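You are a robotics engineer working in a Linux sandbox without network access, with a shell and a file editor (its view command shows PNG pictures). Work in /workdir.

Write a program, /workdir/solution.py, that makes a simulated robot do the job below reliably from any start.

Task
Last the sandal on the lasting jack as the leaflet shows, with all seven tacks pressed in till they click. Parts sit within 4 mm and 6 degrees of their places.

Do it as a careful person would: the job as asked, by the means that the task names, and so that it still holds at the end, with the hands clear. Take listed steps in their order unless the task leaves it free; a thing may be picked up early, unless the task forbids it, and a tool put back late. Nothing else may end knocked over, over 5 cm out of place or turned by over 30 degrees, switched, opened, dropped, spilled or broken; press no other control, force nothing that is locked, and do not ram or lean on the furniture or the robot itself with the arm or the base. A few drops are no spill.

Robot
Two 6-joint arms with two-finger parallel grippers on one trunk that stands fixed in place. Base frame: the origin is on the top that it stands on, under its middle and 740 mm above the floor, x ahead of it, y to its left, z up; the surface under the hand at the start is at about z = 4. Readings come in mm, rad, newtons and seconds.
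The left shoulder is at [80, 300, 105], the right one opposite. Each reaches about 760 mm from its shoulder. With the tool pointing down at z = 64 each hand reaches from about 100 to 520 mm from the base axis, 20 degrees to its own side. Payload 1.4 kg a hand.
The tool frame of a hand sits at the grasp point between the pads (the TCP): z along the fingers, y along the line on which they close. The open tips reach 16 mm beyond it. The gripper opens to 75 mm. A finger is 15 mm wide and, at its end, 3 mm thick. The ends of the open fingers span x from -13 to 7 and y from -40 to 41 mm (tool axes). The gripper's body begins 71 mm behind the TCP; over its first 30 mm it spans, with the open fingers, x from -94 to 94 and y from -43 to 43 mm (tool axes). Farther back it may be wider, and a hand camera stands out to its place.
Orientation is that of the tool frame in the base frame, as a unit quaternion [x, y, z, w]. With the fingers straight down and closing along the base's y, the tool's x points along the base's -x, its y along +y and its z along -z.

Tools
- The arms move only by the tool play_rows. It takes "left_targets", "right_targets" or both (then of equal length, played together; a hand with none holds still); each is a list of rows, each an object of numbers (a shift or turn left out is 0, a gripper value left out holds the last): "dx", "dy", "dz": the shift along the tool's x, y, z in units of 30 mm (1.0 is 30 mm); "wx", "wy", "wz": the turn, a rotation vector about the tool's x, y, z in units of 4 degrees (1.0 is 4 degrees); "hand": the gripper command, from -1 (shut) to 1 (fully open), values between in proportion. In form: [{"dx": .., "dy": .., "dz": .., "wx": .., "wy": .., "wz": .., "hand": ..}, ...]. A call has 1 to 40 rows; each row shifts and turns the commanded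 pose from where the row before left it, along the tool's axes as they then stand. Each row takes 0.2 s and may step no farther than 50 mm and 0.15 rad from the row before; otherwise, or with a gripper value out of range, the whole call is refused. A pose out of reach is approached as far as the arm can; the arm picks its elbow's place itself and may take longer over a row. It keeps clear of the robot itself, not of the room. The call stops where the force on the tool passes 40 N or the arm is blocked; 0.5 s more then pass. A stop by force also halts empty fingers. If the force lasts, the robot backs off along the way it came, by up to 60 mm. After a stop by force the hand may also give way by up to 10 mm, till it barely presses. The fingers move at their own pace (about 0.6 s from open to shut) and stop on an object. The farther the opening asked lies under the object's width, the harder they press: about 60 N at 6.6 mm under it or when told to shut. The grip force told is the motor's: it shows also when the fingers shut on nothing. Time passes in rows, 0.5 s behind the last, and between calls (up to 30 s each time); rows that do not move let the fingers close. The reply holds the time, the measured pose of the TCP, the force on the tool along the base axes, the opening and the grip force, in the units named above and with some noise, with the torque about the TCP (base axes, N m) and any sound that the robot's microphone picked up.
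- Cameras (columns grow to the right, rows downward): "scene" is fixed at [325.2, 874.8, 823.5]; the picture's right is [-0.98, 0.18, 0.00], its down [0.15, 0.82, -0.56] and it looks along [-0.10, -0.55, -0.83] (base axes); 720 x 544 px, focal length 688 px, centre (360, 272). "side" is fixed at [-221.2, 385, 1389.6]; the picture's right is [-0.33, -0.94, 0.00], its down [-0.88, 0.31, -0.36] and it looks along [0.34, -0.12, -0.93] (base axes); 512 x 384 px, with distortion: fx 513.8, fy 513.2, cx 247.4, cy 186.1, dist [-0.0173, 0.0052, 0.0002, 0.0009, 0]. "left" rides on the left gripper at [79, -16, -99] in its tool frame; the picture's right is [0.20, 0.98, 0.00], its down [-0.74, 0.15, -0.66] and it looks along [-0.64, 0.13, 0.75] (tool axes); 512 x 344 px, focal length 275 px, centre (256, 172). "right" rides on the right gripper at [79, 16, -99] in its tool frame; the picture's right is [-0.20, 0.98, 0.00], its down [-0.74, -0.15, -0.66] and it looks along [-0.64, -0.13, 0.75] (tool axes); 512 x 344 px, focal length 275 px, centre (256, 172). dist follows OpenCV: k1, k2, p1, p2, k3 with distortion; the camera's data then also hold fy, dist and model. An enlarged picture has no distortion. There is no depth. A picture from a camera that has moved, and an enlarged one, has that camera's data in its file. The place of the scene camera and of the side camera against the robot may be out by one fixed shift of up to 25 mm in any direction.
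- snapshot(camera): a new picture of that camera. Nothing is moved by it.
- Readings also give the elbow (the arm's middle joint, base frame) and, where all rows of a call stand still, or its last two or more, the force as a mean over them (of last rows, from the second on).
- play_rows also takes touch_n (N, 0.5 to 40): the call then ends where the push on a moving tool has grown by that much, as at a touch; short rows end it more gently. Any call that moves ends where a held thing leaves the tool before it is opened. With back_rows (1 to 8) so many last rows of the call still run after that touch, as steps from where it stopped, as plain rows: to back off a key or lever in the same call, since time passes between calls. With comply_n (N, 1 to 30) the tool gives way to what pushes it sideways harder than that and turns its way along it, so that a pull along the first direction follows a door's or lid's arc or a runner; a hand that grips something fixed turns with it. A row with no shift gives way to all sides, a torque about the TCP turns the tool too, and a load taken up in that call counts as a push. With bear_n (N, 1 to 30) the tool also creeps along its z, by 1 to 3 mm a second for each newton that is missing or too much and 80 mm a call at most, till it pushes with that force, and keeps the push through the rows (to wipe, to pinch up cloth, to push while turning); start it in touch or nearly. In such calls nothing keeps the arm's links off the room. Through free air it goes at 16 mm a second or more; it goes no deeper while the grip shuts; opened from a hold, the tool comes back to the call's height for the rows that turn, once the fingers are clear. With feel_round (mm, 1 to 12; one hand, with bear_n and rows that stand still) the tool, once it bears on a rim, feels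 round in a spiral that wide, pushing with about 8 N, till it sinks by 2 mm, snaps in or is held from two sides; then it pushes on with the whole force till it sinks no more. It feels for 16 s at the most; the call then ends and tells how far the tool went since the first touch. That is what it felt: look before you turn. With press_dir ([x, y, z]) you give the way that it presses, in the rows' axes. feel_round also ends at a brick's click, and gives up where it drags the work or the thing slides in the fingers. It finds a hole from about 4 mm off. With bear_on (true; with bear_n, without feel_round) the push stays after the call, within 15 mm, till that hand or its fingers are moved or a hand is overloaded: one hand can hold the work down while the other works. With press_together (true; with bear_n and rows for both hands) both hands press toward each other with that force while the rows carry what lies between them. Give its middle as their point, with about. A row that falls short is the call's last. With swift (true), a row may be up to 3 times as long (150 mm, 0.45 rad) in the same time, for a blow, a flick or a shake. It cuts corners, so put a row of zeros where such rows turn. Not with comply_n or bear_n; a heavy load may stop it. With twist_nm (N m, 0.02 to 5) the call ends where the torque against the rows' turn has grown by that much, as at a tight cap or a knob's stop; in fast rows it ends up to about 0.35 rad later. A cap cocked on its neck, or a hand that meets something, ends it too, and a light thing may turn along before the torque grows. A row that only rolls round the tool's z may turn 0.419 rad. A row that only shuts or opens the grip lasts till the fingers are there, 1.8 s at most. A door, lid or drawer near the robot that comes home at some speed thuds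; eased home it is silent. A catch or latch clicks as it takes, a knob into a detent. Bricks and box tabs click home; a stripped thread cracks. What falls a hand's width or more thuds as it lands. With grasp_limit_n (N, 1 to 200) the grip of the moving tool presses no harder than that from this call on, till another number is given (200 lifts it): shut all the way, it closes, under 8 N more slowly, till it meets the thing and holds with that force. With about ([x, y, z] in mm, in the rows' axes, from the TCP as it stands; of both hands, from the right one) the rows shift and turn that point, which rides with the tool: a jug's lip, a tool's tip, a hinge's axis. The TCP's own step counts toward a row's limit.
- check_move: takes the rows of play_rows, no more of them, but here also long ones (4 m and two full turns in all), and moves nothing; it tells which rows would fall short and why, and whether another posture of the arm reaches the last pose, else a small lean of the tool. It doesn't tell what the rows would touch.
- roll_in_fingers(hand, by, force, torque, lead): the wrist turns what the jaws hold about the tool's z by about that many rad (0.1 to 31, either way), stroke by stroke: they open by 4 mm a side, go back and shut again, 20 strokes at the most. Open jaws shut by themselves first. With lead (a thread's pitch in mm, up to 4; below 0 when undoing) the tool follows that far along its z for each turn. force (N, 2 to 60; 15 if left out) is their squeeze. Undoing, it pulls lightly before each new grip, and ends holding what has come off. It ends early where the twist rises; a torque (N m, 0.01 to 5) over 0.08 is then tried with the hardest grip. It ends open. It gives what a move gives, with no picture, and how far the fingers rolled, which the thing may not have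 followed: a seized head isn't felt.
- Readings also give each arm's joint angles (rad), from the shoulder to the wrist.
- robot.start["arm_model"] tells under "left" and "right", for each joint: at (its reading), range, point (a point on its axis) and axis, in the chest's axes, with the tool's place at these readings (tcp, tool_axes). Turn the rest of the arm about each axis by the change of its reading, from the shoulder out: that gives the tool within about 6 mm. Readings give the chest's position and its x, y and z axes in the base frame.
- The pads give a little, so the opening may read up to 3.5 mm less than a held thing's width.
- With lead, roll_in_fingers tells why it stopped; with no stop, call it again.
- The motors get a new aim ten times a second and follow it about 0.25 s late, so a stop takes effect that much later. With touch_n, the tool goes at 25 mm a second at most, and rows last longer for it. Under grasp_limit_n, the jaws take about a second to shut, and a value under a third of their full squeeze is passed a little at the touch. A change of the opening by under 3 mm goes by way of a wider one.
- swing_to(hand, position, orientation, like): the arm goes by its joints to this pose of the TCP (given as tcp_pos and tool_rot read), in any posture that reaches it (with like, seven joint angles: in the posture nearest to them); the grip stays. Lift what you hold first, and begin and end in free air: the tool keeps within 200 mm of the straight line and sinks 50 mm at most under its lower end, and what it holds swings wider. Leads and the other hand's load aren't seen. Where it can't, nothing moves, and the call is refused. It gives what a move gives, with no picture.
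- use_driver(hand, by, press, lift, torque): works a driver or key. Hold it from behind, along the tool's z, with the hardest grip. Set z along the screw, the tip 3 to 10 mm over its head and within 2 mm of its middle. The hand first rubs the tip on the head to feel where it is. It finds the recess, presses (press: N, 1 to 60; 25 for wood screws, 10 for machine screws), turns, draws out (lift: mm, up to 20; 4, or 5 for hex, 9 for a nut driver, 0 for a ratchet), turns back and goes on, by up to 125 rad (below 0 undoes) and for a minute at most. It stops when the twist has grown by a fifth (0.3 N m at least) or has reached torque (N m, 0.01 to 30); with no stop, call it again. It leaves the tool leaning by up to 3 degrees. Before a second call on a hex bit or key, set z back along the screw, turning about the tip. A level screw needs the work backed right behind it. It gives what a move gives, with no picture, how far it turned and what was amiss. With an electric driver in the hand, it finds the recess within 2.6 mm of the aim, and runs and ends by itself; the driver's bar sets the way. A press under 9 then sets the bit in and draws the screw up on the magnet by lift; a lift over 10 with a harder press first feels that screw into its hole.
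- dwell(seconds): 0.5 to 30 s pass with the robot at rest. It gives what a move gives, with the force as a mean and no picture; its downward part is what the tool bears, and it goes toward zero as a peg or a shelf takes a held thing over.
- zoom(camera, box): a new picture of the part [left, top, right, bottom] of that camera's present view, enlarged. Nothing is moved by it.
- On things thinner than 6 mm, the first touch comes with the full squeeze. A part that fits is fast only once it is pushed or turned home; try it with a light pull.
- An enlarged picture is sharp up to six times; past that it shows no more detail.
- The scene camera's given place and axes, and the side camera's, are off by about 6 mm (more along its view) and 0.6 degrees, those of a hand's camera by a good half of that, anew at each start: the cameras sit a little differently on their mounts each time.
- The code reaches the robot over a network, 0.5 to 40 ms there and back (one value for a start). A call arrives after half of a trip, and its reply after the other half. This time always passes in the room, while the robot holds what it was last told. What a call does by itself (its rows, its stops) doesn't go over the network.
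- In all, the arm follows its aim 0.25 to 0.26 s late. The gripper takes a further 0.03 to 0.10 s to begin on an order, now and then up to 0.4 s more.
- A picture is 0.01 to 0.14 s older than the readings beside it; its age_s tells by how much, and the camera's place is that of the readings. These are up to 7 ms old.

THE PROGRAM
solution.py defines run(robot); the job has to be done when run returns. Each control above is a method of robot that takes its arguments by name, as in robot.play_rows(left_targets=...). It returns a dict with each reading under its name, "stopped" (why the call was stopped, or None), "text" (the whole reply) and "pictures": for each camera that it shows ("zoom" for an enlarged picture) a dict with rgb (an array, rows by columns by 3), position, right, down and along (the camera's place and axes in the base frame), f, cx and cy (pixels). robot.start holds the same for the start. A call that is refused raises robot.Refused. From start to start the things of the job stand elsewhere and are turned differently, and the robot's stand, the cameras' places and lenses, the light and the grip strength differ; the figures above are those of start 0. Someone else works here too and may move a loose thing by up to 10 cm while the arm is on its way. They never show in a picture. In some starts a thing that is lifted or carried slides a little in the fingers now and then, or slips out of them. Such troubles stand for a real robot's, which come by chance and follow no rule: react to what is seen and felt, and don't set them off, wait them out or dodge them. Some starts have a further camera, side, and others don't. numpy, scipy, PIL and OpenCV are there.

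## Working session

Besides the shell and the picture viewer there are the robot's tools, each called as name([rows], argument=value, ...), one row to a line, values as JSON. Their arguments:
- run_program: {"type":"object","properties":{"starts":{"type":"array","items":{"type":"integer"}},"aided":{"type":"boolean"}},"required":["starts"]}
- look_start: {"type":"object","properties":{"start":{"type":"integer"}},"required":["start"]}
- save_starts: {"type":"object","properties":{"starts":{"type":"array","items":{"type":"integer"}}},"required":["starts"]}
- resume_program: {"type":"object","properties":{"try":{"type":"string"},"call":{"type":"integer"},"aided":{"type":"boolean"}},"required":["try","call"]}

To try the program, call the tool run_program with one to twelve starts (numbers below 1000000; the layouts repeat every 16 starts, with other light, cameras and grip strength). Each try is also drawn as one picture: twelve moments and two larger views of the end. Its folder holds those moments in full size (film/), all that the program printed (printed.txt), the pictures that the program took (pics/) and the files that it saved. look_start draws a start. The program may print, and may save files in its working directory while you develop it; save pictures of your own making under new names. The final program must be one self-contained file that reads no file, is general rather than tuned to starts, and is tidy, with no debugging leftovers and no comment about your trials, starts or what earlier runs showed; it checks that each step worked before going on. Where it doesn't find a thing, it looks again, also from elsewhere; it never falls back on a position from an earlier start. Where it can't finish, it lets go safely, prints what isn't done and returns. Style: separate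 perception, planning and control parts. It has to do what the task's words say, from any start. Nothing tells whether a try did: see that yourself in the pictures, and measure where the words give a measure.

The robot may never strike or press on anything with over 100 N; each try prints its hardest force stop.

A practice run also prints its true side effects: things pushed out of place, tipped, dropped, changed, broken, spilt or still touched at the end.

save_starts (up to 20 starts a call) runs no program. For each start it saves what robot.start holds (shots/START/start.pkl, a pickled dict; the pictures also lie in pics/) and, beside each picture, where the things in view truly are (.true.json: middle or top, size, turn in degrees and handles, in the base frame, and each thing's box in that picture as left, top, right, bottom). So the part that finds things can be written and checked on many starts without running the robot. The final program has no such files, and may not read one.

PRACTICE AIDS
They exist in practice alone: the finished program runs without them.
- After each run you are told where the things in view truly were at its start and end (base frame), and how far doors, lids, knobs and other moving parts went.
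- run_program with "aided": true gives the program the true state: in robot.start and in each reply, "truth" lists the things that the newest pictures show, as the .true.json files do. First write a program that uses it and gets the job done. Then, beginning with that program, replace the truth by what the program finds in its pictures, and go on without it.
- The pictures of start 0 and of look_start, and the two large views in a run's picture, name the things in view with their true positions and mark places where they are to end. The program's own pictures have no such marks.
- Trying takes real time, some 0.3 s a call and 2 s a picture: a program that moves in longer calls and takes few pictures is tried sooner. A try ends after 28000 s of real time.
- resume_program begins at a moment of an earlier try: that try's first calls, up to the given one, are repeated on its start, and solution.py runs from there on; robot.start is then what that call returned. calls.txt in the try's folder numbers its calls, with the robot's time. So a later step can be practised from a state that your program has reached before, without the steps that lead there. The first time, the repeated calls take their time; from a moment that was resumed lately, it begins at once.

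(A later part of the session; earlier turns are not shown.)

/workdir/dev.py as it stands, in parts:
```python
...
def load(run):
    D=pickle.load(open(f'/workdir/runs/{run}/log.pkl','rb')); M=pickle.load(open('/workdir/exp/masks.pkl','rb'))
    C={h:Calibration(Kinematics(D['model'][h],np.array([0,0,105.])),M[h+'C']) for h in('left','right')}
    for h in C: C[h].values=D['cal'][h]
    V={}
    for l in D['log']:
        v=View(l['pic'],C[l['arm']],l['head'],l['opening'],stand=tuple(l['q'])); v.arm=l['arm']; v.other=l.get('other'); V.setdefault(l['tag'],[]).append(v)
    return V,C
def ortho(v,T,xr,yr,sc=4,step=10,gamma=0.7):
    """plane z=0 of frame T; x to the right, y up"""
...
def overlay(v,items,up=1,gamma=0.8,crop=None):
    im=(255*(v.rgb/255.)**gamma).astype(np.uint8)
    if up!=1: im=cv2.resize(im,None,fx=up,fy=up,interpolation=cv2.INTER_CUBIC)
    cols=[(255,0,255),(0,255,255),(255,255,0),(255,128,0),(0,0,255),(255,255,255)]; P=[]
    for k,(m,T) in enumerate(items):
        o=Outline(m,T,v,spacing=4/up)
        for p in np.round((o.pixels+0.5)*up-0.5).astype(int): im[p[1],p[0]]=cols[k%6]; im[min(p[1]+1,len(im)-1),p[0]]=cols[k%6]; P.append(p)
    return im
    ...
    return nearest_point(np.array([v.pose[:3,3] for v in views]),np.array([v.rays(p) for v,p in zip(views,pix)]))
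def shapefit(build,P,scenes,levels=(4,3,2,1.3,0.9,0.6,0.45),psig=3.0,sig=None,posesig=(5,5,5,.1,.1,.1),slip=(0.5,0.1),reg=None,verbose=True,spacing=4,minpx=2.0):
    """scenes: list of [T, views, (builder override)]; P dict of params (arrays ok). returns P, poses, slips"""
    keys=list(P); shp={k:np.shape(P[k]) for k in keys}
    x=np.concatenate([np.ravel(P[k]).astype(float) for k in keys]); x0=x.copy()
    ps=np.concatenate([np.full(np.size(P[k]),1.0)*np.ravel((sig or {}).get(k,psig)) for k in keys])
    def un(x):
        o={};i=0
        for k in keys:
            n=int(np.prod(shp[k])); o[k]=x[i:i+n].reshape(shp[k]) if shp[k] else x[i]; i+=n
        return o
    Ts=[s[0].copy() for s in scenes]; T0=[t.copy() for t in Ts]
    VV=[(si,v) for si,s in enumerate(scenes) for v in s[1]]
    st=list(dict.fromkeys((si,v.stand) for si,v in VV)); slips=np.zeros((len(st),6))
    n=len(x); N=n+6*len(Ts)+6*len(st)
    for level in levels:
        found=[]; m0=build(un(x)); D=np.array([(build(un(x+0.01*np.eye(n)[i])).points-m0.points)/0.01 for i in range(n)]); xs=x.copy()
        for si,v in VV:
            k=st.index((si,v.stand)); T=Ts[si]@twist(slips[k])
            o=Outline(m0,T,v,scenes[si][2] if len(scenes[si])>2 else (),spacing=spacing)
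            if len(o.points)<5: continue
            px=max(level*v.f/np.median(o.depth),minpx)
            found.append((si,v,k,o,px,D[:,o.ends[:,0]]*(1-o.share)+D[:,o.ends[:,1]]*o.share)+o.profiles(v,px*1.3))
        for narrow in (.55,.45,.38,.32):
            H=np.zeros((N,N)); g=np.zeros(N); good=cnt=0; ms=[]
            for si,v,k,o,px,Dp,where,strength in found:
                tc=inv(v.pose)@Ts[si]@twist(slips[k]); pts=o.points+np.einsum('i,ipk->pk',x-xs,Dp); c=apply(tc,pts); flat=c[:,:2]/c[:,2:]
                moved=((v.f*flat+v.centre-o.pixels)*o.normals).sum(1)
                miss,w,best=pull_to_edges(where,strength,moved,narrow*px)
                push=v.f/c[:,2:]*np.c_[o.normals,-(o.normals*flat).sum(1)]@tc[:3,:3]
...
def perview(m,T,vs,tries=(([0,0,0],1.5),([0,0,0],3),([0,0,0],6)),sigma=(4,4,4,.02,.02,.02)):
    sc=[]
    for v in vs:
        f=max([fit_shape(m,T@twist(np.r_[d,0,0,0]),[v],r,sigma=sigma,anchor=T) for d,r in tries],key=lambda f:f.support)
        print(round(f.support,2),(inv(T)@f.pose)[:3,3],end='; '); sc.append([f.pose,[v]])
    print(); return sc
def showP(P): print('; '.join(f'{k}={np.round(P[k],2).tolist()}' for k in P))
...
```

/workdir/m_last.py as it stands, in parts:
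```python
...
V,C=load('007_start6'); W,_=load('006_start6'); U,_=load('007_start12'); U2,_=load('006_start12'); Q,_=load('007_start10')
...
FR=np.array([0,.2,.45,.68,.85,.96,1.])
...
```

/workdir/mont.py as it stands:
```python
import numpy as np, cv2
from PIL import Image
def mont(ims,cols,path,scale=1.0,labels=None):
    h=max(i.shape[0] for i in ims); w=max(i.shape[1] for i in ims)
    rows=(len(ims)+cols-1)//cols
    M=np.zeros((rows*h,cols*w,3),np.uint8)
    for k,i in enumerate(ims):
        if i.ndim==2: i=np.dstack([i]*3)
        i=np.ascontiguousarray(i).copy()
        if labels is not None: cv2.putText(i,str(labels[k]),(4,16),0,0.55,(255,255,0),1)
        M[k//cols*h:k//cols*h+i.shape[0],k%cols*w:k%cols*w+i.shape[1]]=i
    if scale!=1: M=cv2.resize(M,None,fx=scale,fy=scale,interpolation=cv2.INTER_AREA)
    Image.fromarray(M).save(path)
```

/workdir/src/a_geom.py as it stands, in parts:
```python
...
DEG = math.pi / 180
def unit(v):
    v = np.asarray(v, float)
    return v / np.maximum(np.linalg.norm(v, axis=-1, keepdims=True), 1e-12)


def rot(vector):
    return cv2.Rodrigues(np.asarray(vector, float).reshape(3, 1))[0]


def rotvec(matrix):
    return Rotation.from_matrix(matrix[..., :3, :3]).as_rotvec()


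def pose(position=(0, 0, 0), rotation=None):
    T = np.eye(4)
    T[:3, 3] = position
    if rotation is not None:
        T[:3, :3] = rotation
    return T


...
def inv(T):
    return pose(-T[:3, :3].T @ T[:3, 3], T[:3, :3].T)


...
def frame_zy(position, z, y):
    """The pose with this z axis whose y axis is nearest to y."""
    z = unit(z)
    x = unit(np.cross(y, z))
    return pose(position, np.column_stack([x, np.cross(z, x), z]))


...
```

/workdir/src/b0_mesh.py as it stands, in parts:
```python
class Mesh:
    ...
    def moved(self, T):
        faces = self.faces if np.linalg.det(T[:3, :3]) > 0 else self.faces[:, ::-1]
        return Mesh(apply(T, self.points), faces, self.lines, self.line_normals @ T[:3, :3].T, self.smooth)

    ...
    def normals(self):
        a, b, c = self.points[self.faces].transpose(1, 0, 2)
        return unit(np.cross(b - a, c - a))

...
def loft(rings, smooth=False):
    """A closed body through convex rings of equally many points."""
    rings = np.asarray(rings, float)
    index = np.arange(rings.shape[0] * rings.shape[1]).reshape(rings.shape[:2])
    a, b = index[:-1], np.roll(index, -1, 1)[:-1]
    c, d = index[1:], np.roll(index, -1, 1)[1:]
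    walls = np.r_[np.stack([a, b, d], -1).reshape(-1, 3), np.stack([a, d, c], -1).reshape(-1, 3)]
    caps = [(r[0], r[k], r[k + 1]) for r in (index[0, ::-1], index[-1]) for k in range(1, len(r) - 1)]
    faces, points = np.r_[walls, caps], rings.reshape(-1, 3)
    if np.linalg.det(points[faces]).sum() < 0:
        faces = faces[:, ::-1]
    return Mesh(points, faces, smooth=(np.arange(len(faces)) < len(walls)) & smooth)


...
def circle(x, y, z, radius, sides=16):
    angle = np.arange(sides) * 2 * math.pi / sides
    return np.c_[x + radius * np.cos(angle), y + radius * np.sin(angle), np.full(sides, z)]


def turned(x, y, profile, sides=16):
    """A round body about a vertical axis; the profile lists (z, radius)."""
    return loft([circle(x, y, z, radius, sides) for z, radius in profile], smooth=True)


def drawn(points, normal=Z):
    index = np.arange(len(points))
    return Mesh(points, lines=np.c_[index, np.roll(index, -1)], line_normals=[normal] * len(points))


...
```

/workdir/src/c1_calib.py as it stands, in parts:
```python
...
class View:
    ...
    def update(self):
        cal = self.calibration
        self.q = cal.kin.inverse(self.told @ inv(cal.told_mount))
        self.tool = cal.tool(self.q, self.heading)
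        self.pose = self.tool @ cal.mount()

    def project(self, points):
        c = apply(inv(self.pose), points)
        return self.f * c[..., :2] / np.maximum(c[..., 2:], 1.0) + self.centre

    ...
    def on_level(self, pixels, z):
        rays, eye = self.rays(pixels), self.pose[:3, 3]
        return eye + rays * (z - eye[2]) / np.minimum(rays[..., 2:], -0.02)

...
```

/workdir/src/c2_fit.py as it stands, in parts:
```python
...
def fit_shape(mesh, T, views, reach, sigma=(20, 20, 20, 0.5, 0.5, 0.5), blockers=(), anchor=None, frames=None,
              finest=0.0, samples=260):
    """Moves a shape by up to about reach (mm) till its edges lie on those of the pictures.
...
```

View /workdir/pics/a.png

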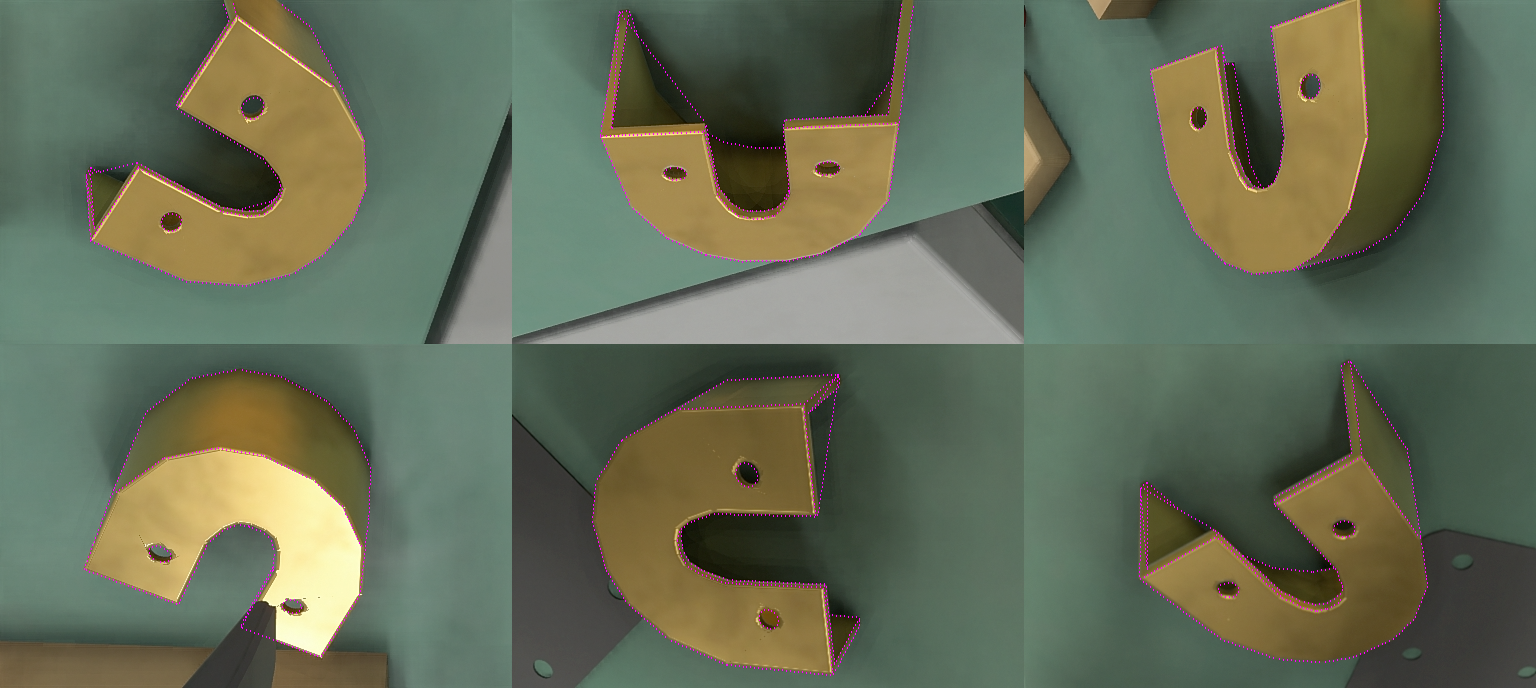

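View /workdir/pics/b.png

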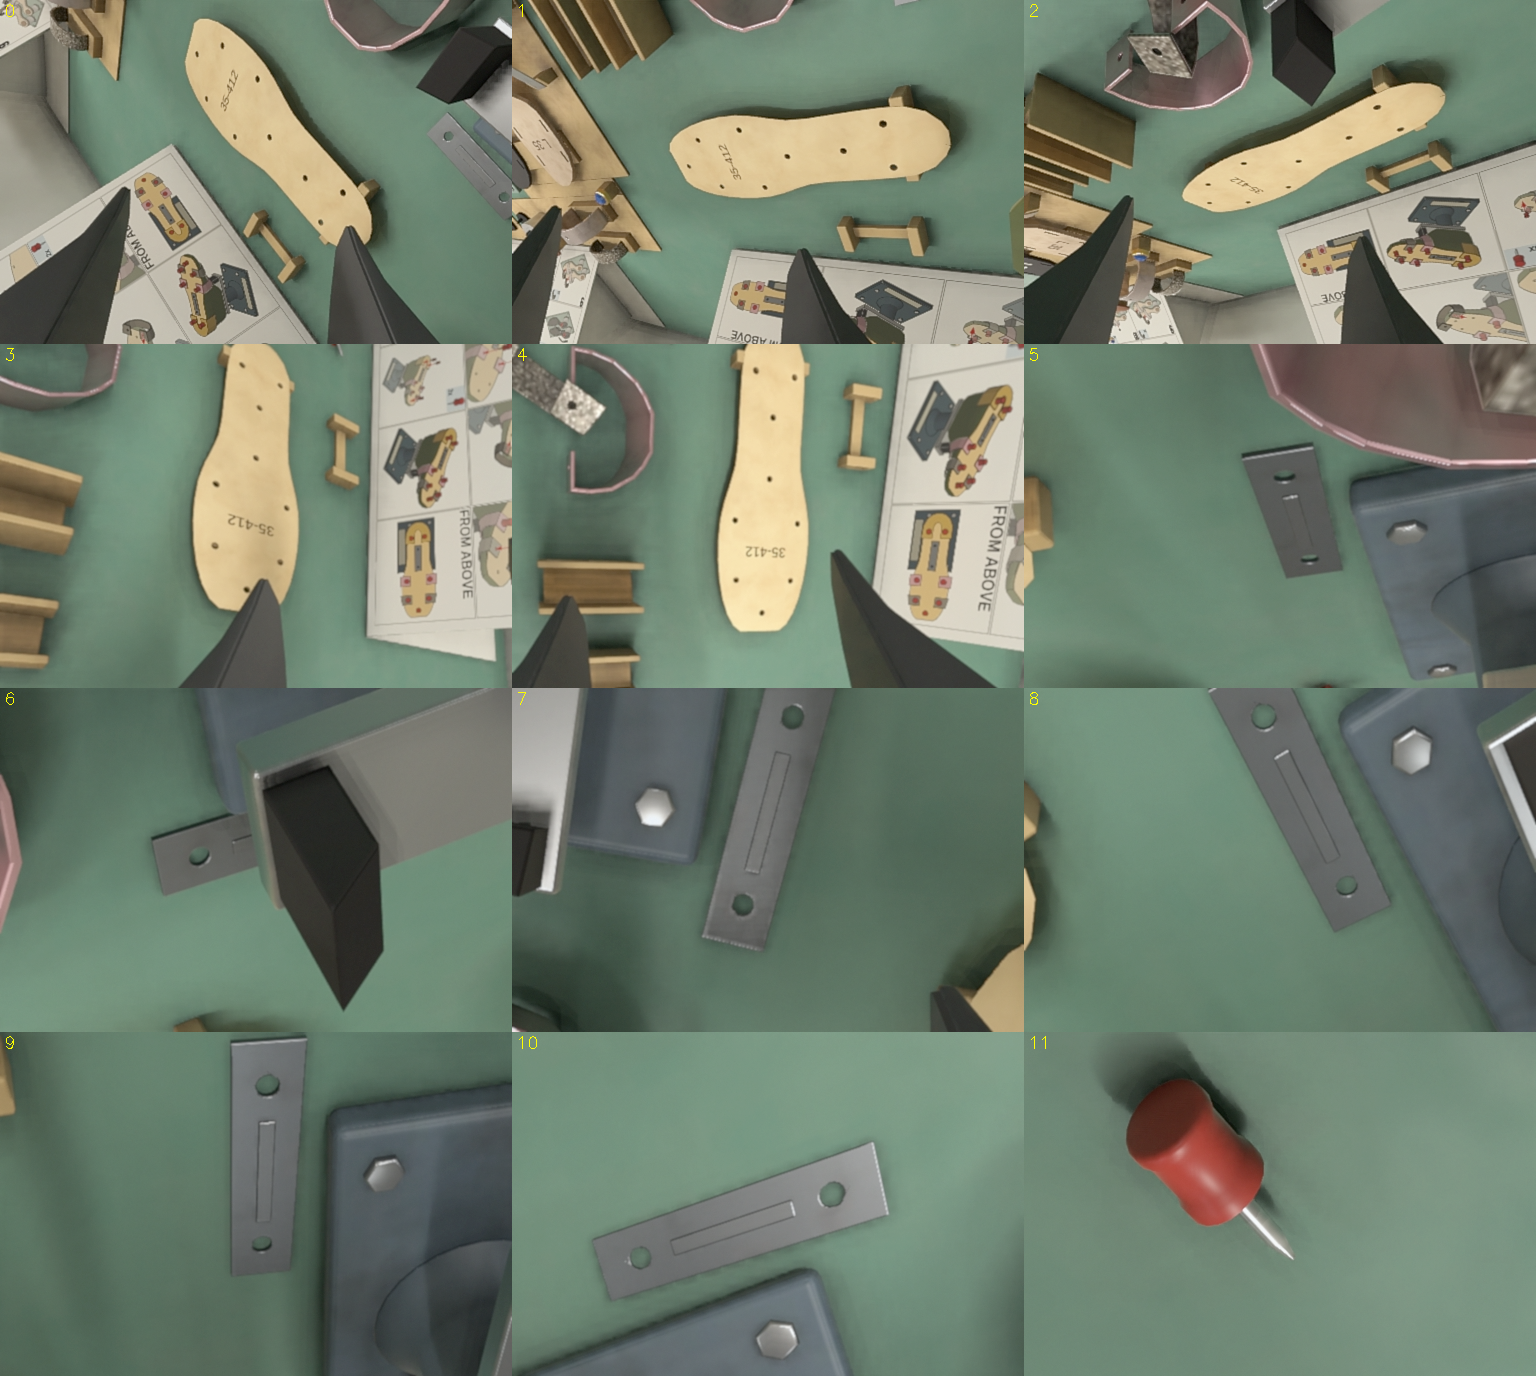

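```bash
cd /workdir && python - <<'E'
import re
s=open('src/b0_mesh.py').read()
s=s.replace("for r in (index[0, ::-1], index[-1]) for","for r in (np.roll(index[0, ::-1], 1), index[-1]) for").replace('"""A closed body through convex rings of equally many points."""','"""A closed body through rings of equally many points, each in full sight of its first point."""')
open('src/b0_mesh.py','w').write(s)
E
python - <<'E'
from dev import *
W,_=load('006_start6'); V,_=load('007_start6')
R=rot(Z*-88.5*DEG)
ims=[ortho(W['insole'][i],pose([413,-143,17],R),(-125,125),(-50,50),sc=6) for i in (1,4)]
import m_last
P,Ts=pickle.load(open('m_last.pkl','rb'))
ims+=[ortho(v,Ts[0]@pose([113,0,0]),(-125,125),(-50,50),sc=6) for v in (V['last'][0],)]
mont(ims,1,'pics/a.png',scale=0.85)
E
```

```text
(no output)
```

View /workdir/pics/a.png

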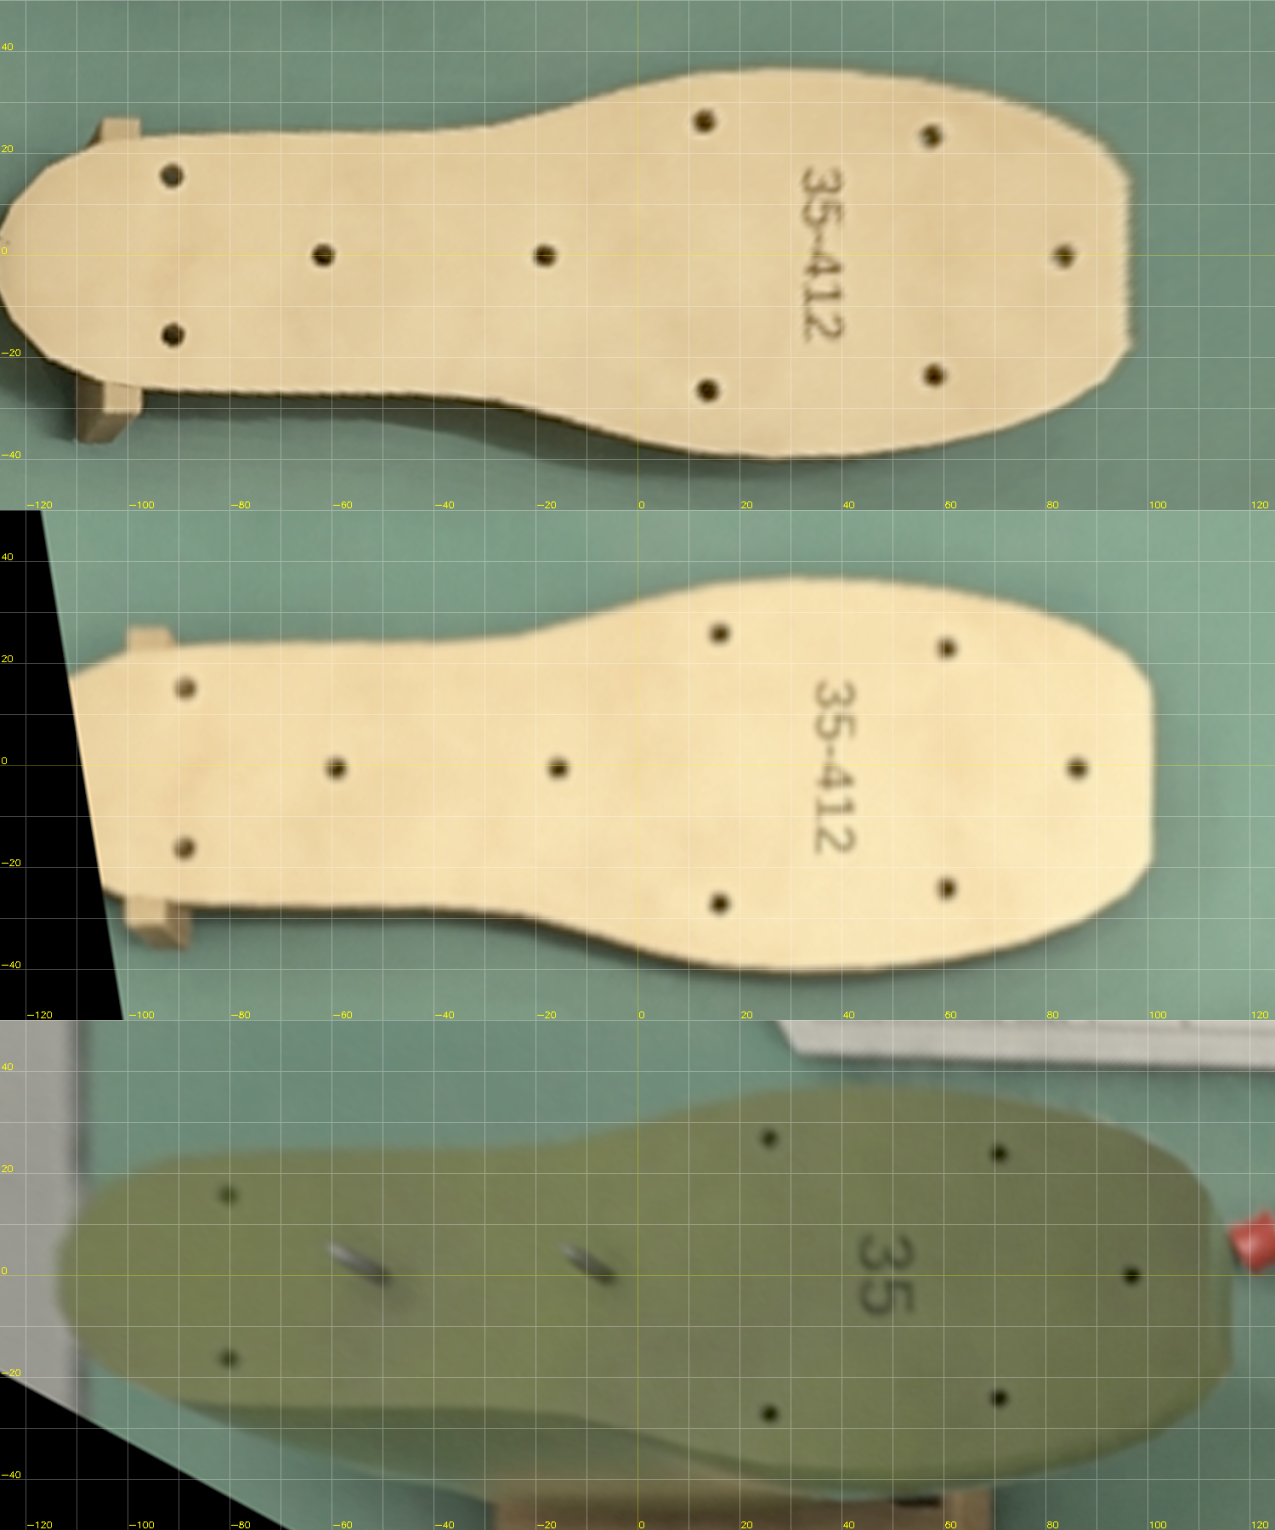

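```bash
cd /workdir && cat > m_ins.py <<'E'
from dev import *
W,_=load('006_start6'); V,_=load('007_start6')
def build(p):
    m=loft([[(x,w+p['a'],0),(x,-w+p['a'],0),(x,-w+p['a'],-p['t']),(x,w+p['a'],-p['t'])] for x,w in zip(p['xs'],p['w'])])
    for x,y in zip(p['hx'],p['hy']):
        for s in (1,-1): m=m+drawn(circle(x,s*y,-0.0+.05,p['hr'],12))
    for x in p['cx']: m=m+drawn(circle(x,0,.05,p['hr'],12))
    return m
P=dict(xs=np.array([0,3,10,22,45,70,85,100,115,130,145,160,180,200,214,222,226.]),w=np.array([4,11,19,24.5,26,26,26,27.5,32,36.5,38.5,38.8,37,33,28,23,17.]),a=0,t=2.4,hx=[33,138,183],hy=[16,27,24],cx=[63,107,209],hr=2.1)
R=rot(Z*-88.5*DEG); m=build(P)
f=fit_shape(m,pose([413,-143,17],R)@pose([-124,0,0]),W['insole'],6); print(f.support,f.pose[:3,3])
sc=perview(m,f.pose,W['insole'])
P,Ts,S=shapefit(build,P,sc,levels=(1.5,1,.7,.6,.5,.4,.4),psig=1.5,sig=dict(xs=np.r_[1,1,1,1,[.01]*10,1,1,1],t=.01,hr=.01),reg=lambda p:np.array([(p['xs'][-1]-p['xs'][0]-226)/.05,(p['cx'][0]-63)/.01]),posesig=(2,2,2,.01,.01,.01),verbose=False,spacing=2)
showP(P); pickle.dump((P,Ts),open('m2_ins.pkl','wb'))
print([(inv(T)@s[1][0].pose)[:3,3] for s,T in zip(sc,Ts)])
def build(p):
    m=box([-p['l'],p['l']],[-p['w'],p['w']],[-p['t'],0])+box([-p['rl'],p['rl']],[-p['rw'],p['rw']],[0,p['rt']])
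    for s in(1,-1): m=m+drawn(circle(s*p['hx'],0,.05,p['hr'],12))
    return m
P=dict(l=32,w=8,t=1.5,rl=14,rw=2,rt=.5,hx=22,hr=2.6); m=build(P); vs=[V['shank'][0],V['shank'][2]]+W['shank']; sc=[]
for v in (vs[:2],vs[2:]):
    f=fit_shape(m,pose([333,-12,1.5],rot(Z*-92.5*DEG)),v,10,sigma=(10,10,4,.02,.02,.2)); print(f.support,f.pose[:3,3]); sc+=perview(m,f.pose,v)
P,Ts,S=shapefit(build,P,sc,levels=(1,.7,.6,.5,.4,.3,.3),psig=1.5,sig=dict(hx=.01,rt=.3,t=.4),posesig=(2,2,2,.01,.01,.01),verbose=False,spacing=2)
showP(P); m=build(P); ims=[overlay(s[1][0],[(m,S[i,id(s[1][0])])]) for i,s in enumerate(sc)]
def build(p): return turned(0,0,list(zip(p['z'],p['r'])),16)+turned(0,0,[(-12,.15),(p['pz'],p['pr']),(0,p['pr'])],8)
P=dict(z=[0,.7,3.5,7,10.5,13.3,14],r=[5.3,6,5.5,5.1,5.5,6,5.3],pz=-8,pr=1.1); m=build(P); v=V['tack'][0]
a,b=v.on_level([(1170-1024,1125-1032),(1293-1024,1258-1032)],8); a=v.on_level([(1170-1024,1125-1032)],8)[0]; print(a,b,np.linalg.norm(a-b))
T=frame_zy(b+unit(a-b)*12,a-b,Z); f=fit_shape(m,T,[v],2,sigma=(3,3,2,.02,.02,.2)); print(f.support,f.pose[:3,3])
P,Ts,S=shapefit(build,P,[[f.pose,[v]]],levels=(.7,.6,.5,.4,.3,.3),psig=.7,reg=lambda p:np.array([(p['z'][-1]-14)/.02]),posesig=(2,2,2,.01,.01,.01),verbose=False,spacing=2)
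showP(P); mont(ims+[overlay(v,[(build(P),S[0,id(v)])])],3,'pics/a.png')
E
python m_ins.py > /tmp/a.txt 2>&1 & cat > m_last2.py <<'E'
from m_last import *
P,Ts=pickle.load(open('m_last.pkl','rb'))
P.update(hx=[33,138,183],hy=[16,27,24],tx=209,hr=1.6,px=[63,107],pr=1.6,pz=[6,8.5],sx=[30,69],sr=[5,7.5])
m=build(P); sc=[]
for T,vs in ((Ts[0],V['last'][:10]),(Ts[1],Q['last'][::2]),(Ts[2],U['last'])): sc+=perview(m,T,vs,tries=(([0,0,0],1.5),([0,0,0],4)))
def reg(p):
    y=p['y']/p['y'][:,:1]; x=xs; 
    d2=lambda a:np.diff(np.diff(a,axis=0)/np.diff(x).reshape(-1,*[1]*(a.ndim-1)),axis=0)
    yy=p['y']; sl=np.diff(yy,axis=1)/np.diff(FR)
    return np.r_[d2(y).ravel()/0.0012,d2(p['h'])/0.25,(p['h'][2:6]-p['h'][4])/0.05,np.maximum(np.diff(sl,axis=1),0).ravel()/1.5,np.maximum(sl,0).ravel()/0.5,np.maximum(0.3-yy[:,-1],0)*20,(p['px'][0]-63)/.01,(p['px'][1]-107)/.01,(p['tx']-209)/.03]
P,Ts,S=shapefit(build,P,sc,levels=(1.2,.9,.7,.6,.5),sig=dict(xs=np.r_[1,[1]*3,[.01]*2,2,[.01]*6,1,1,1,2],h=3,y=2,sx=3,hr=.01,pr=.3,sr=.5),reg=reg,verbose=False,spacing=3,posesig=(2,2,2,.01,.01,.01),minpx=1.6)
showP({k:P[k] for k in P if k not in('xs','h','y')}); print(np.c_[P['xs'],P['h'],P['y']].round(1).tolist())
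pickle.dump((P,Ts),open('m2_last.pkl','wb'))
m=build(P); mont([overlay(sc[i][1][0],[(m,S[i,id(sc[i][1][0])])]) for i in (1,4,7,11,21,22)],3,'pics/b.png')
E
python m_last2.py; wait; cat /tmp/a.txt
```

```text
0.88 [-1.61  0.04 -0.97]; 0.93 [ 1.31  0.41 -0.63]; 0.92 [-1.73  0.99 -0.25]; 0.78 [-3.64 -2.05 -0.37]; 0.95 [ 0.76 -0.76 -0.18]; 0.84 [-0.5   0.24 -0.93]; 0.95 [-0.12 -0.04 -0.23]; 0.94 [ 1.08 -1.2  -0.32]; 0.99 [ 0.49 -1.52  2.41]; 0.96 [-0.47 -2.3  -0.03]; 
0.97 [-0.29  1.66 -0.16]; 0.96 [0.72 0.48 0.29]; 0.97 [-0.86 -0.63 -0.36]; 0.16 [0.24 1.62 1.06]; 0.91 [ 1.01  1.25 -0.22]; 0.95 [-0.6   0.42  0.95]; 0.9 [-0.12  1.72  0.  ]; 0.88 [ 3.11  0.55 -0.03]; 
0.96 [ 1.28 -1.11  3.02]; 0.96 [ 1.19 -0.35  3.61]; 0.92 [0.23 0.86 0.88]; 0.91 [ 1.17 -1.52 -1.07]; 0.91 [-1.37 -1.53  0.18]; 1.0 [ 0.38 -0.23  0.36]; 0.83 [ 0.09  0.55 -1.96]; 0.97 [-4.08 -3.76 -0.13]; 
hx=[33.15, 138.87, 183.79]; hy=[15.96, 26.91, 23.88]; tx=209.02; hr=1.6; px=[63.0, 107.0]; pr=1.68; pz=[5.35, 8.76]; sx=[29.8, 68.7]; sr=[6.26, 6.42]
[[-0.2, 52.9, 7.1, 6.7, 6.3, 5.3, 4.6, 4.2, 4.1], [8.3, 66.8, 18.3, 17.6, 16.4, 13.6, 11.6, 10.5, 10.0], [20.2, 73.7, 23.3, 22.6, 21.0, 17.2, 14.5, 12.7, 11.8], [21.5, 73.7, 24.0, 23.6, 22.0, 17.7, 14.6, 12.6, 11.2], [45.0, 73.7, 25.4, 25.4, 23.9, 18.8, 15.1, 12.7, 11.3], [70.0, 73.8, 25.6, 25.6, 24.2, 19.2, 15.1, 12.5, 11.5], [83.9, 73.8, 25.7, 25.7, 24.2, 19.6, 15.3, 12.5, 11.4], [100.0, 65.2, 27.1, 27.1, 25.4, 21.1, 16.5, 13.0, 11.4], [115.0, 53.0, 31.0, 31.0, 29.5, 24.9, 19.1, 14.3, 11.9], [130.0, 43.0, 35.2, 35.3, 34.2, 28.7, 22.0, 15.3, 12.3], [145.0, 36.1, 37.4, 37.4, 36.5, 30.6, 22.9, 15.2, 11.7], [160.0, 31.1, 37.8, 37.9, 36.9, 30.8, 22.3, 15.0, 10.3], [180.0, 26.0, 36.4, 36.6, 35.1, 29.5, 20.7, 14.8, 7.4], [200.2, 21.5, 32.2, 32.4, 30.1, 25.7, 19.0, 14.4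, 4.0], [212.4, 18.2, 27.5, 27.5, 25.3, 22.2, 17.8, 13.7, 1.8], [219.7, 14.2, 23.0, 22.9, 21.0, 19.0, 15.9, 12.2, 0.6], [224.7, 12.1, 17.2, 17.1, 15.7, 14.3, 12.3, 9.4, 0.2]]
0.8366158017817868 [409.9  -19.21  13.63]
0.82 [-1.52 -2.05  2.63]; 0.85 [-1.07  0.39  1.16]; 0.82 [-0.94  1.67  0.1 ]; 0.83 [ 1.25 -1.52 -0.38]; 0.92 [ 0.41  0.13 -0.39]; 
xs=[-1.01, 2.01, 9.78, 20.43, 45.0, 70.0, 85.0, 100.0, 115.0, 130.0, 145.0, 160.0, 180.0, 200.0, 213.49, 220.99, 225.0]; w=[5.09, 11.45, 19.42, 23.65, 25.95, 25.99, 26.21, 27.65, 31.6, 36.0, 38.07, 38.44, 36.85, 32.9, 27.35, 22.19, 16.31]; a=-1.09; t=2.38; hx=[33.49, 139.29, 184.02]; hy=[15.59, 26.32, 23.34]; cx=[63.0, 107.29, 209.95]; hr=2.09
[array([ -53.86, -176.81,  220.46]), array([ -90.16, -155.67,  254.08]), array([ -69.03, -231.5 ,  178.9 ]), array([ 301.5 , -101.15,  274.25]), array([ 163.09, -152.19,  335.67])]
0.8855857574845094 [330.64  -7.61  -2.39]
0.79 [-3.18 -0.22 -1.37]; 0.95 [-0.    0.   -0.09]; 
0.8950785749224979 [330.29  -8.69  -2.13]
0.85 [-2.23  0.91 -2.69]; 0.87 [-2.98 -0.24 -1.51]; 0.96 [ 0.04 -0.06 -0.46]; 
l=32.09; w=7.98; t=0.04; rl=13.78; rw=1.56; rt=0.7; hx=22.0; hr=2.57
[169.69  77.38   8.  ] [172.77  53.25   8.  ] 24.320586093391462
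0.5830185434820103 [168.81  60.73   1.85]
z=[-0.6, 1.89, 3.67, 6.4, 10.43, 13.68, 14.0]; r=[4.01, 5.95, 5.95, 5.31, 5.58, 5.95, 5.66]; pz=-8.63; pr=0.83
```

View /workdir/pics/a.png

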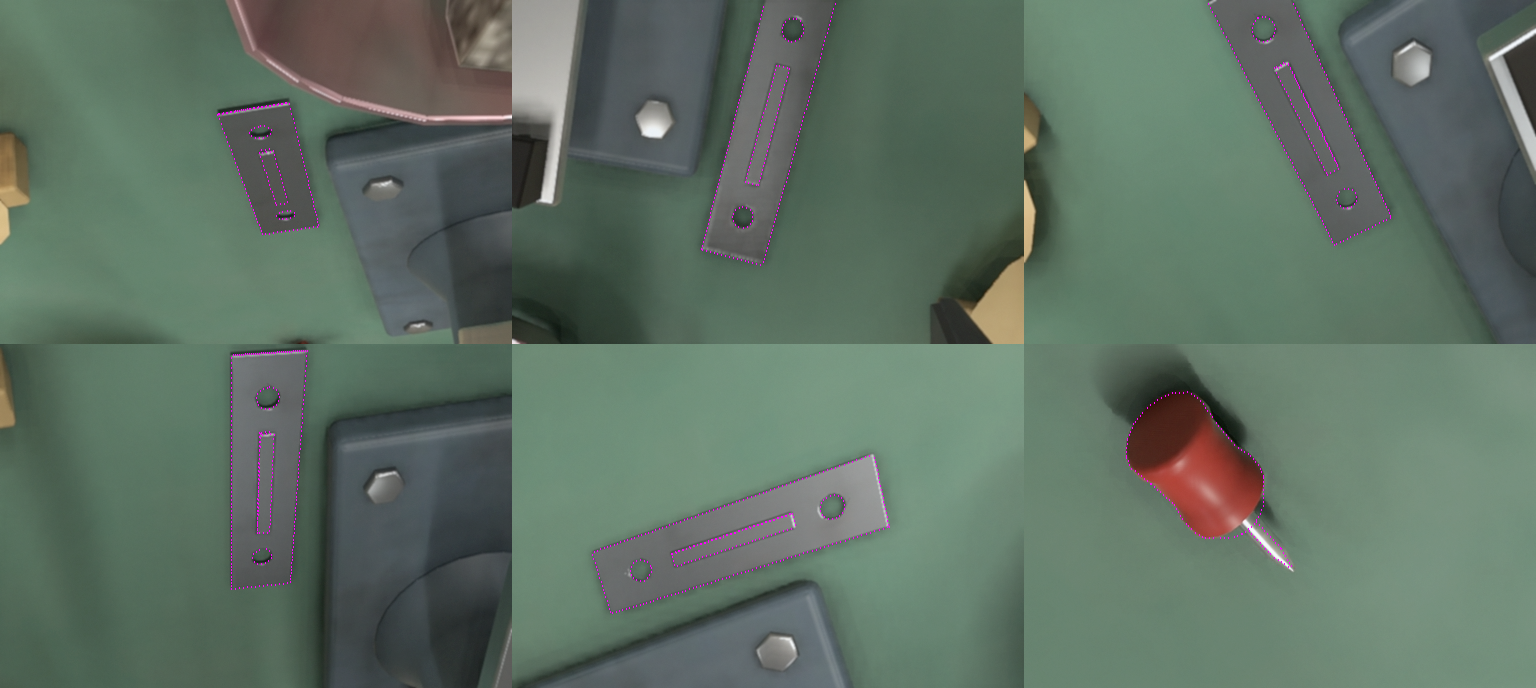

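```bash
cd /workdir
python - <<'E'
from dev import *
W,_=load('006_start6'); V,_=load('007_start6'); U,_=load('006_start12')
print([(v.arm,v.opening) for v in W['fing']])
g=lambda v:(255*(v.rgb/255.)**0.6).astype(np.uint8)
mont([g(v) for v in [W['fing'][0],W['fingz'][0],W['fing'][3],W['fingz'][3],W['fing'][5],W['fingz'][7]]+[V['gz'][i] for i in (0,2,4,5,7,17)]],3,'pics/a.png')
E
```

```text
[('left', 75.0), ('left', 49.1), ('left', 23.2), ('left', 0.0), ('right', 75.2), ('right', 48.9), ('right', 23.0), ('right', 0.1)]
```

View /workdir/pics/a.png

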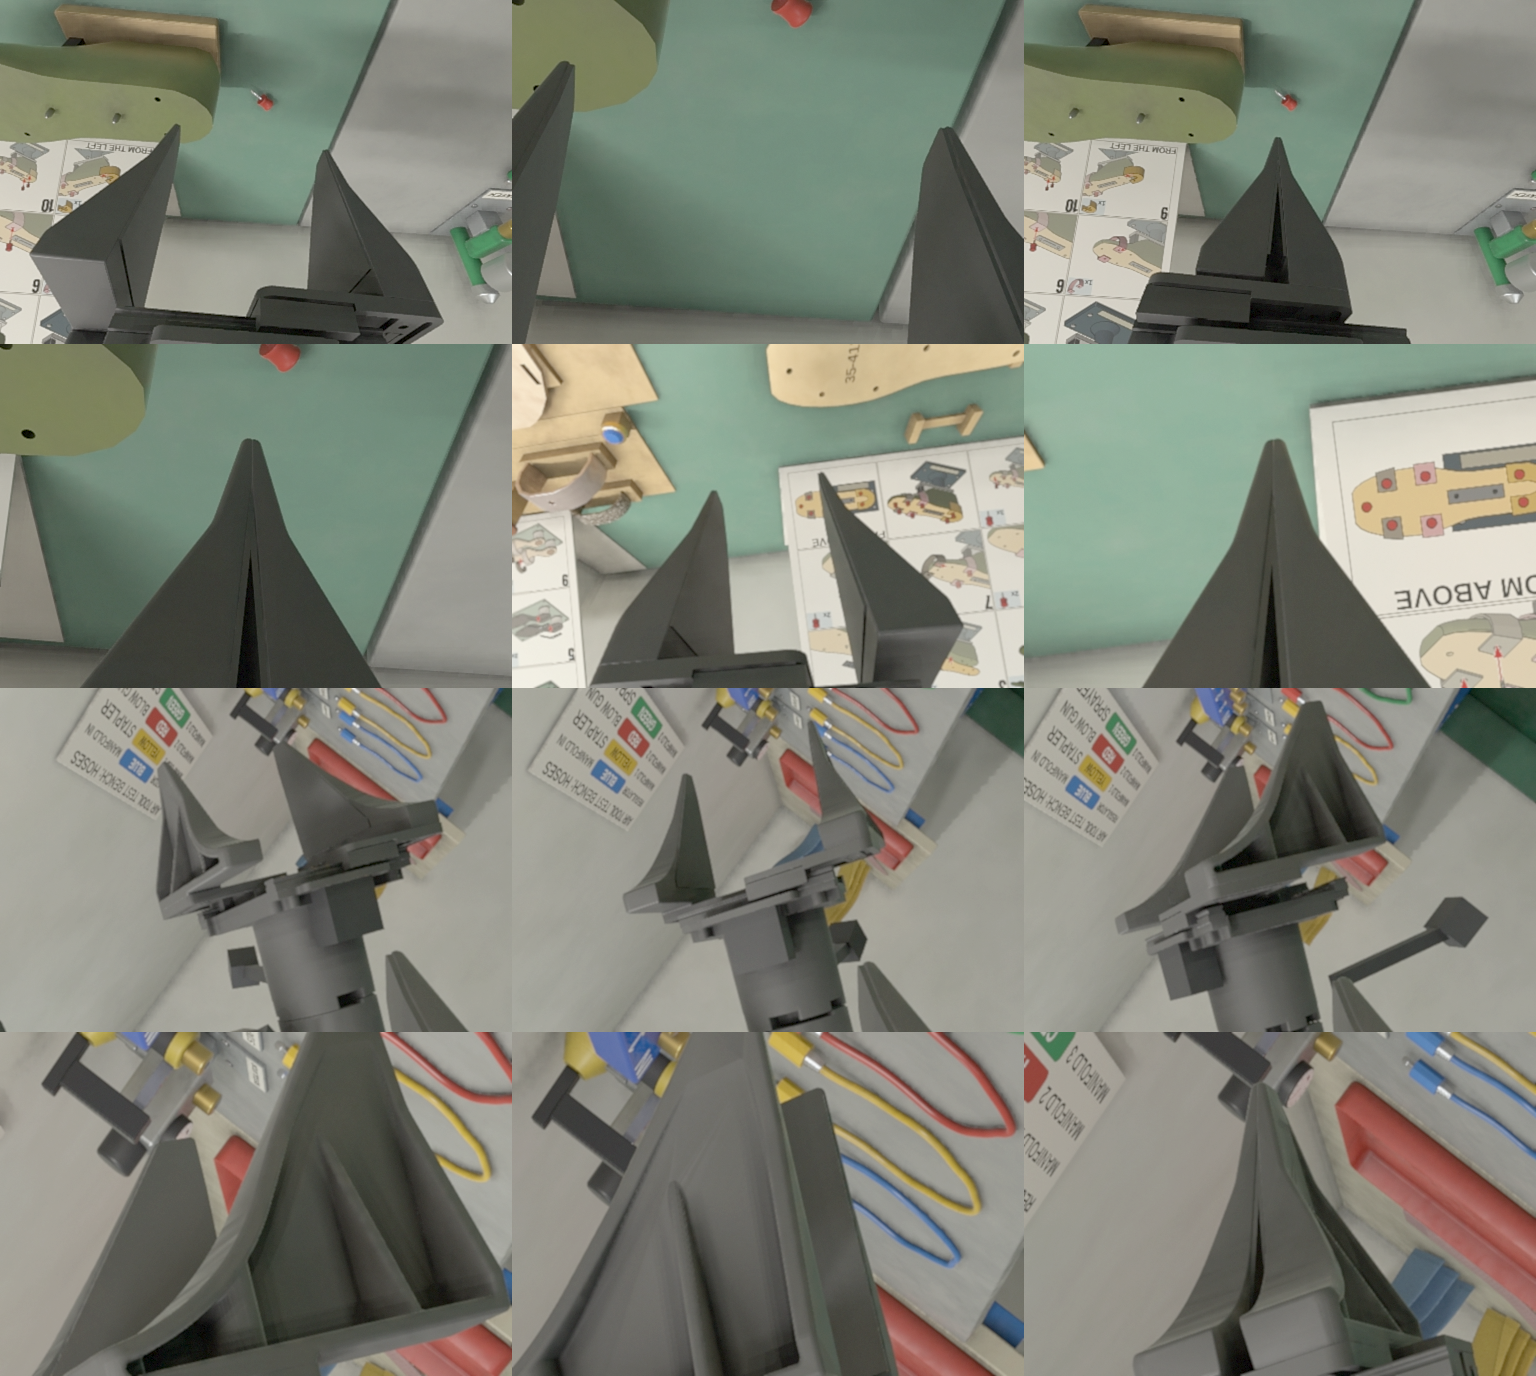

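```bash
cd /workdir && python - <<'E'
s=open('dev.py').read()
s=s.replace("""found=[]; m0=build(un(x)); D=np.array([(build(un(x+0.01*np.eye(n)[i])).points-m0.points)/0.01 for i in range(n)]); xs=x.copy()
        for si,v in VV:
""","""found=[]; xs=x.copy(); memo={}
        for si,v in VV:
            ar=getattr(v,'args',())
            if ar not in memo: m0=build(un(x),*ar); memo[ar]=m0,np.array([(build(un(x+0.01*np.eye(n)[i]),*ar).points-m0.points)/0.01 for i in range(n)])
            m0,D=memo[ar]
""").replace("posesig=(5,5,5,.1,.1,.1),slip","posesig=(5,5,5,.1,.1,.1),keep=None,slip").replace("            if len(o.points)<5: continue\n","""            if keep:
                kk=keep(o,v)
                for a in('ends','share','rim','pixels','normals','depth','points'): setattr(o,a,getattr(o,a)[kk])
            if len(o.points)<5: continue
""")
open('dev.py','w').write(s)
E
cat > m_fing.py <<'E'
from dev import *
import copy
def build(p,o):
    f=loft([[(a,o/2+i,z),(b,o/2+i,z),(b,o/2+t,z),(a,o/2+u,z)] for z,a,b,i,t,u in zip(p['z'],p['a'],p['b'],p['i'],p['t'],p['u'])])
    return f+f.moved(np.diag([1.,-1,1,1]))
P=dict(z=np.array([16,14.8,7,0,-8,-20,-35,-45,-52.]),a=[-4.5,-6.5,-13,-19,-25,-35,-47,-62,-86],b=[6,7,6.5,6,5,4,2.5,1.5,1],i=[0,0,0,0,0,.5,1.3,2,2.5],t=[1.3,2,3.2,4.5,6,11,17,22,25],u=[1.3,2,3.2,4.5,6,11,17,22,25])
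sc=[]
for run in ('006_start6','006_start12','007_start6','007_start12','007_start10'):
    V,C=load(run)
    for h in ('left','right'):
        vs=[v for v in V.get('fing',[])+V.get('fingz',[]) if v.arm==h]+[v for v in V['v'] if v.arm==h][:3]
        for v in vs: v.pose=inv(v.tool)@v.pose; v.args=(0 if v.opening<1 else 75 if v.opening>74 else round(v.opening),); v.stand=0
        sc.append([np.eye(4),vs])
V,C=load('007_start6')
for k,(a,b) in enumerate(zip(V['gz'][::2],V['gz'][1::2])):
    for v in(a,b): v.pose=inv(v.other)@v.pose; v.args=(75 if k<5 else 0,); v.stand=0
    sc.append([np.eye(4),[a,b]])
keep=lambda o,v:o.rim&(o.points[:,2]>-44)&((v.args[0]>5)|(abs(o.points[:,1])>1.2)|(abs(o.normals@unit(np.diff(v.project([[0,0,0],[0,1,0.]]),axis=0)[0]))<.7))
for k in('i',): pass
d2=lambda a,z:np.diff(np.diff(a)/np.diff(z))[1:]
reg=lambda p:np.r_[d2(p['b'],p['z'])/.02,d2(p['t'],p['z'])/.15,(p['t']-p['u'])/.7,d2(p['a'],p['z'])[:3]/.1]
P1,Ts,S=shapefit(build,P,sc,levels=(6,4,3,2),psig=.3,sig=dict(z=.01,i=.01),reg=reg,keep=keep,verbose=False,slip=(-.29,.001),posesig=(3,3,3,.007,.007,.007))
for s,T in zip(sc,Ts): s[0]=T
P,Ts,S=shapefit(build,P1,sc,levels=(2,1.5,1,.7,.5,.4),psig=1.5,sig=dict(z=np.r_[.01,.3,.01,.01,2,.01,.01,.01,.01],i=.01),reg=reg,keep=keep,verbose=False,slip=(-.29,.001),posesig=(3,3,3,.005,.005,.005))
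showP(P)
for T in Ts: print(T[:3,3],rotvec(T)/DEG)
pickle.dump((P,Ts),open('m2_fing.pkl','wb'))
mont([overlay(sc[s][1][i],[(build(P,*sc[s][1][i].args),Ts[s])],gamma=.6) for s,i in((0,0),(0,4),(0,7),(1,5),(3,4),(9,1),(10,0),(12,1),(18,1))],3,'pics/a.png')
E
time python m_fing.py
```

```text
z=[15.99, 14.63, 7.0, 0.0, -10.45, -20.0, -35.0, -45.0, -52.0]; a=[-3.37, -7.05, -13.8, -19.5, -27.68, -35.86, -48.92, -61.52, -86.0]; b=[3.57, 5.32, 5.62, 5.66, 5.7, 5.82, 5.87, 5.79, 5.71]; i=[0.01, -0.02, -0.04, -0.04, 0.06, 0.54, 1.32, 2.01, 2.5]; t=[0.06, 2.27, 3.4, 4.55, 6.14, 9.57, 15.53, 19.67, 23.73]; u=[-0.05, 1.05, 2.0, 3.55, 5.73, 9.29, 16.25, 20.65, 23.96]
[ 1.95 -0.29 -1.45] [-0.19 -0.68 -0.01]
[ 1.83  0.69 -2.81] [ 0.3  -0.66  0.27]
[ 2.17 -0.18 -1.45] [-0.2  -0.56  0.34]
[ 0.94  0.47 -0.09] [ 0.15 -0.77 -0.22]
[ 1.55 -0.04 -1.99] [ 0.09 -0.7   0.35]
[ 1.52  1.05 -2.42] [ 0.07 -0.92  0.02]
[ 2.08 -0.23 -0.6 ] [-0.03 -0.65  0.44]
[ 1.81  0.22 -2.1 ] [ 0.11 -0.71 -0.35]
[ 1.26 -0.11 -2.42] [-0.17 -0.81  0.14]
[ 1.24  0.47 -3.84] [-0.02 -0.75 -0.49]
[-9.03  3.63 -2.62] [ 0.51  1.38 -0.54]
[-6.57 -2.92 -0.53] [0.17 0.27 0.18]
[4.15 2.13 0.96] [-0.52  2.24  1.07]
[1.27 7.92 5.54] [ 0.81  0.39 -0.26]
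[12.06 -6.94 -4.77] [-0.2   0.52  0.59]
[ 2.49  0.07 -0.77] [0.5  0.14 1.4 ]
[2.03 5.02 2.16] [-1.18  0.46  0.72]
[3.81 2.38 1.02] [-1.42  1.95 -0.19]
[ 4.08 -0.96  1.77] [-0.04  0.04 -0.58]
[ 9.29 -5.97  2.73] [0.31 0.7  0.61]
real	0m19.847s
user	0m28.013s
sys	0m0.777s
```

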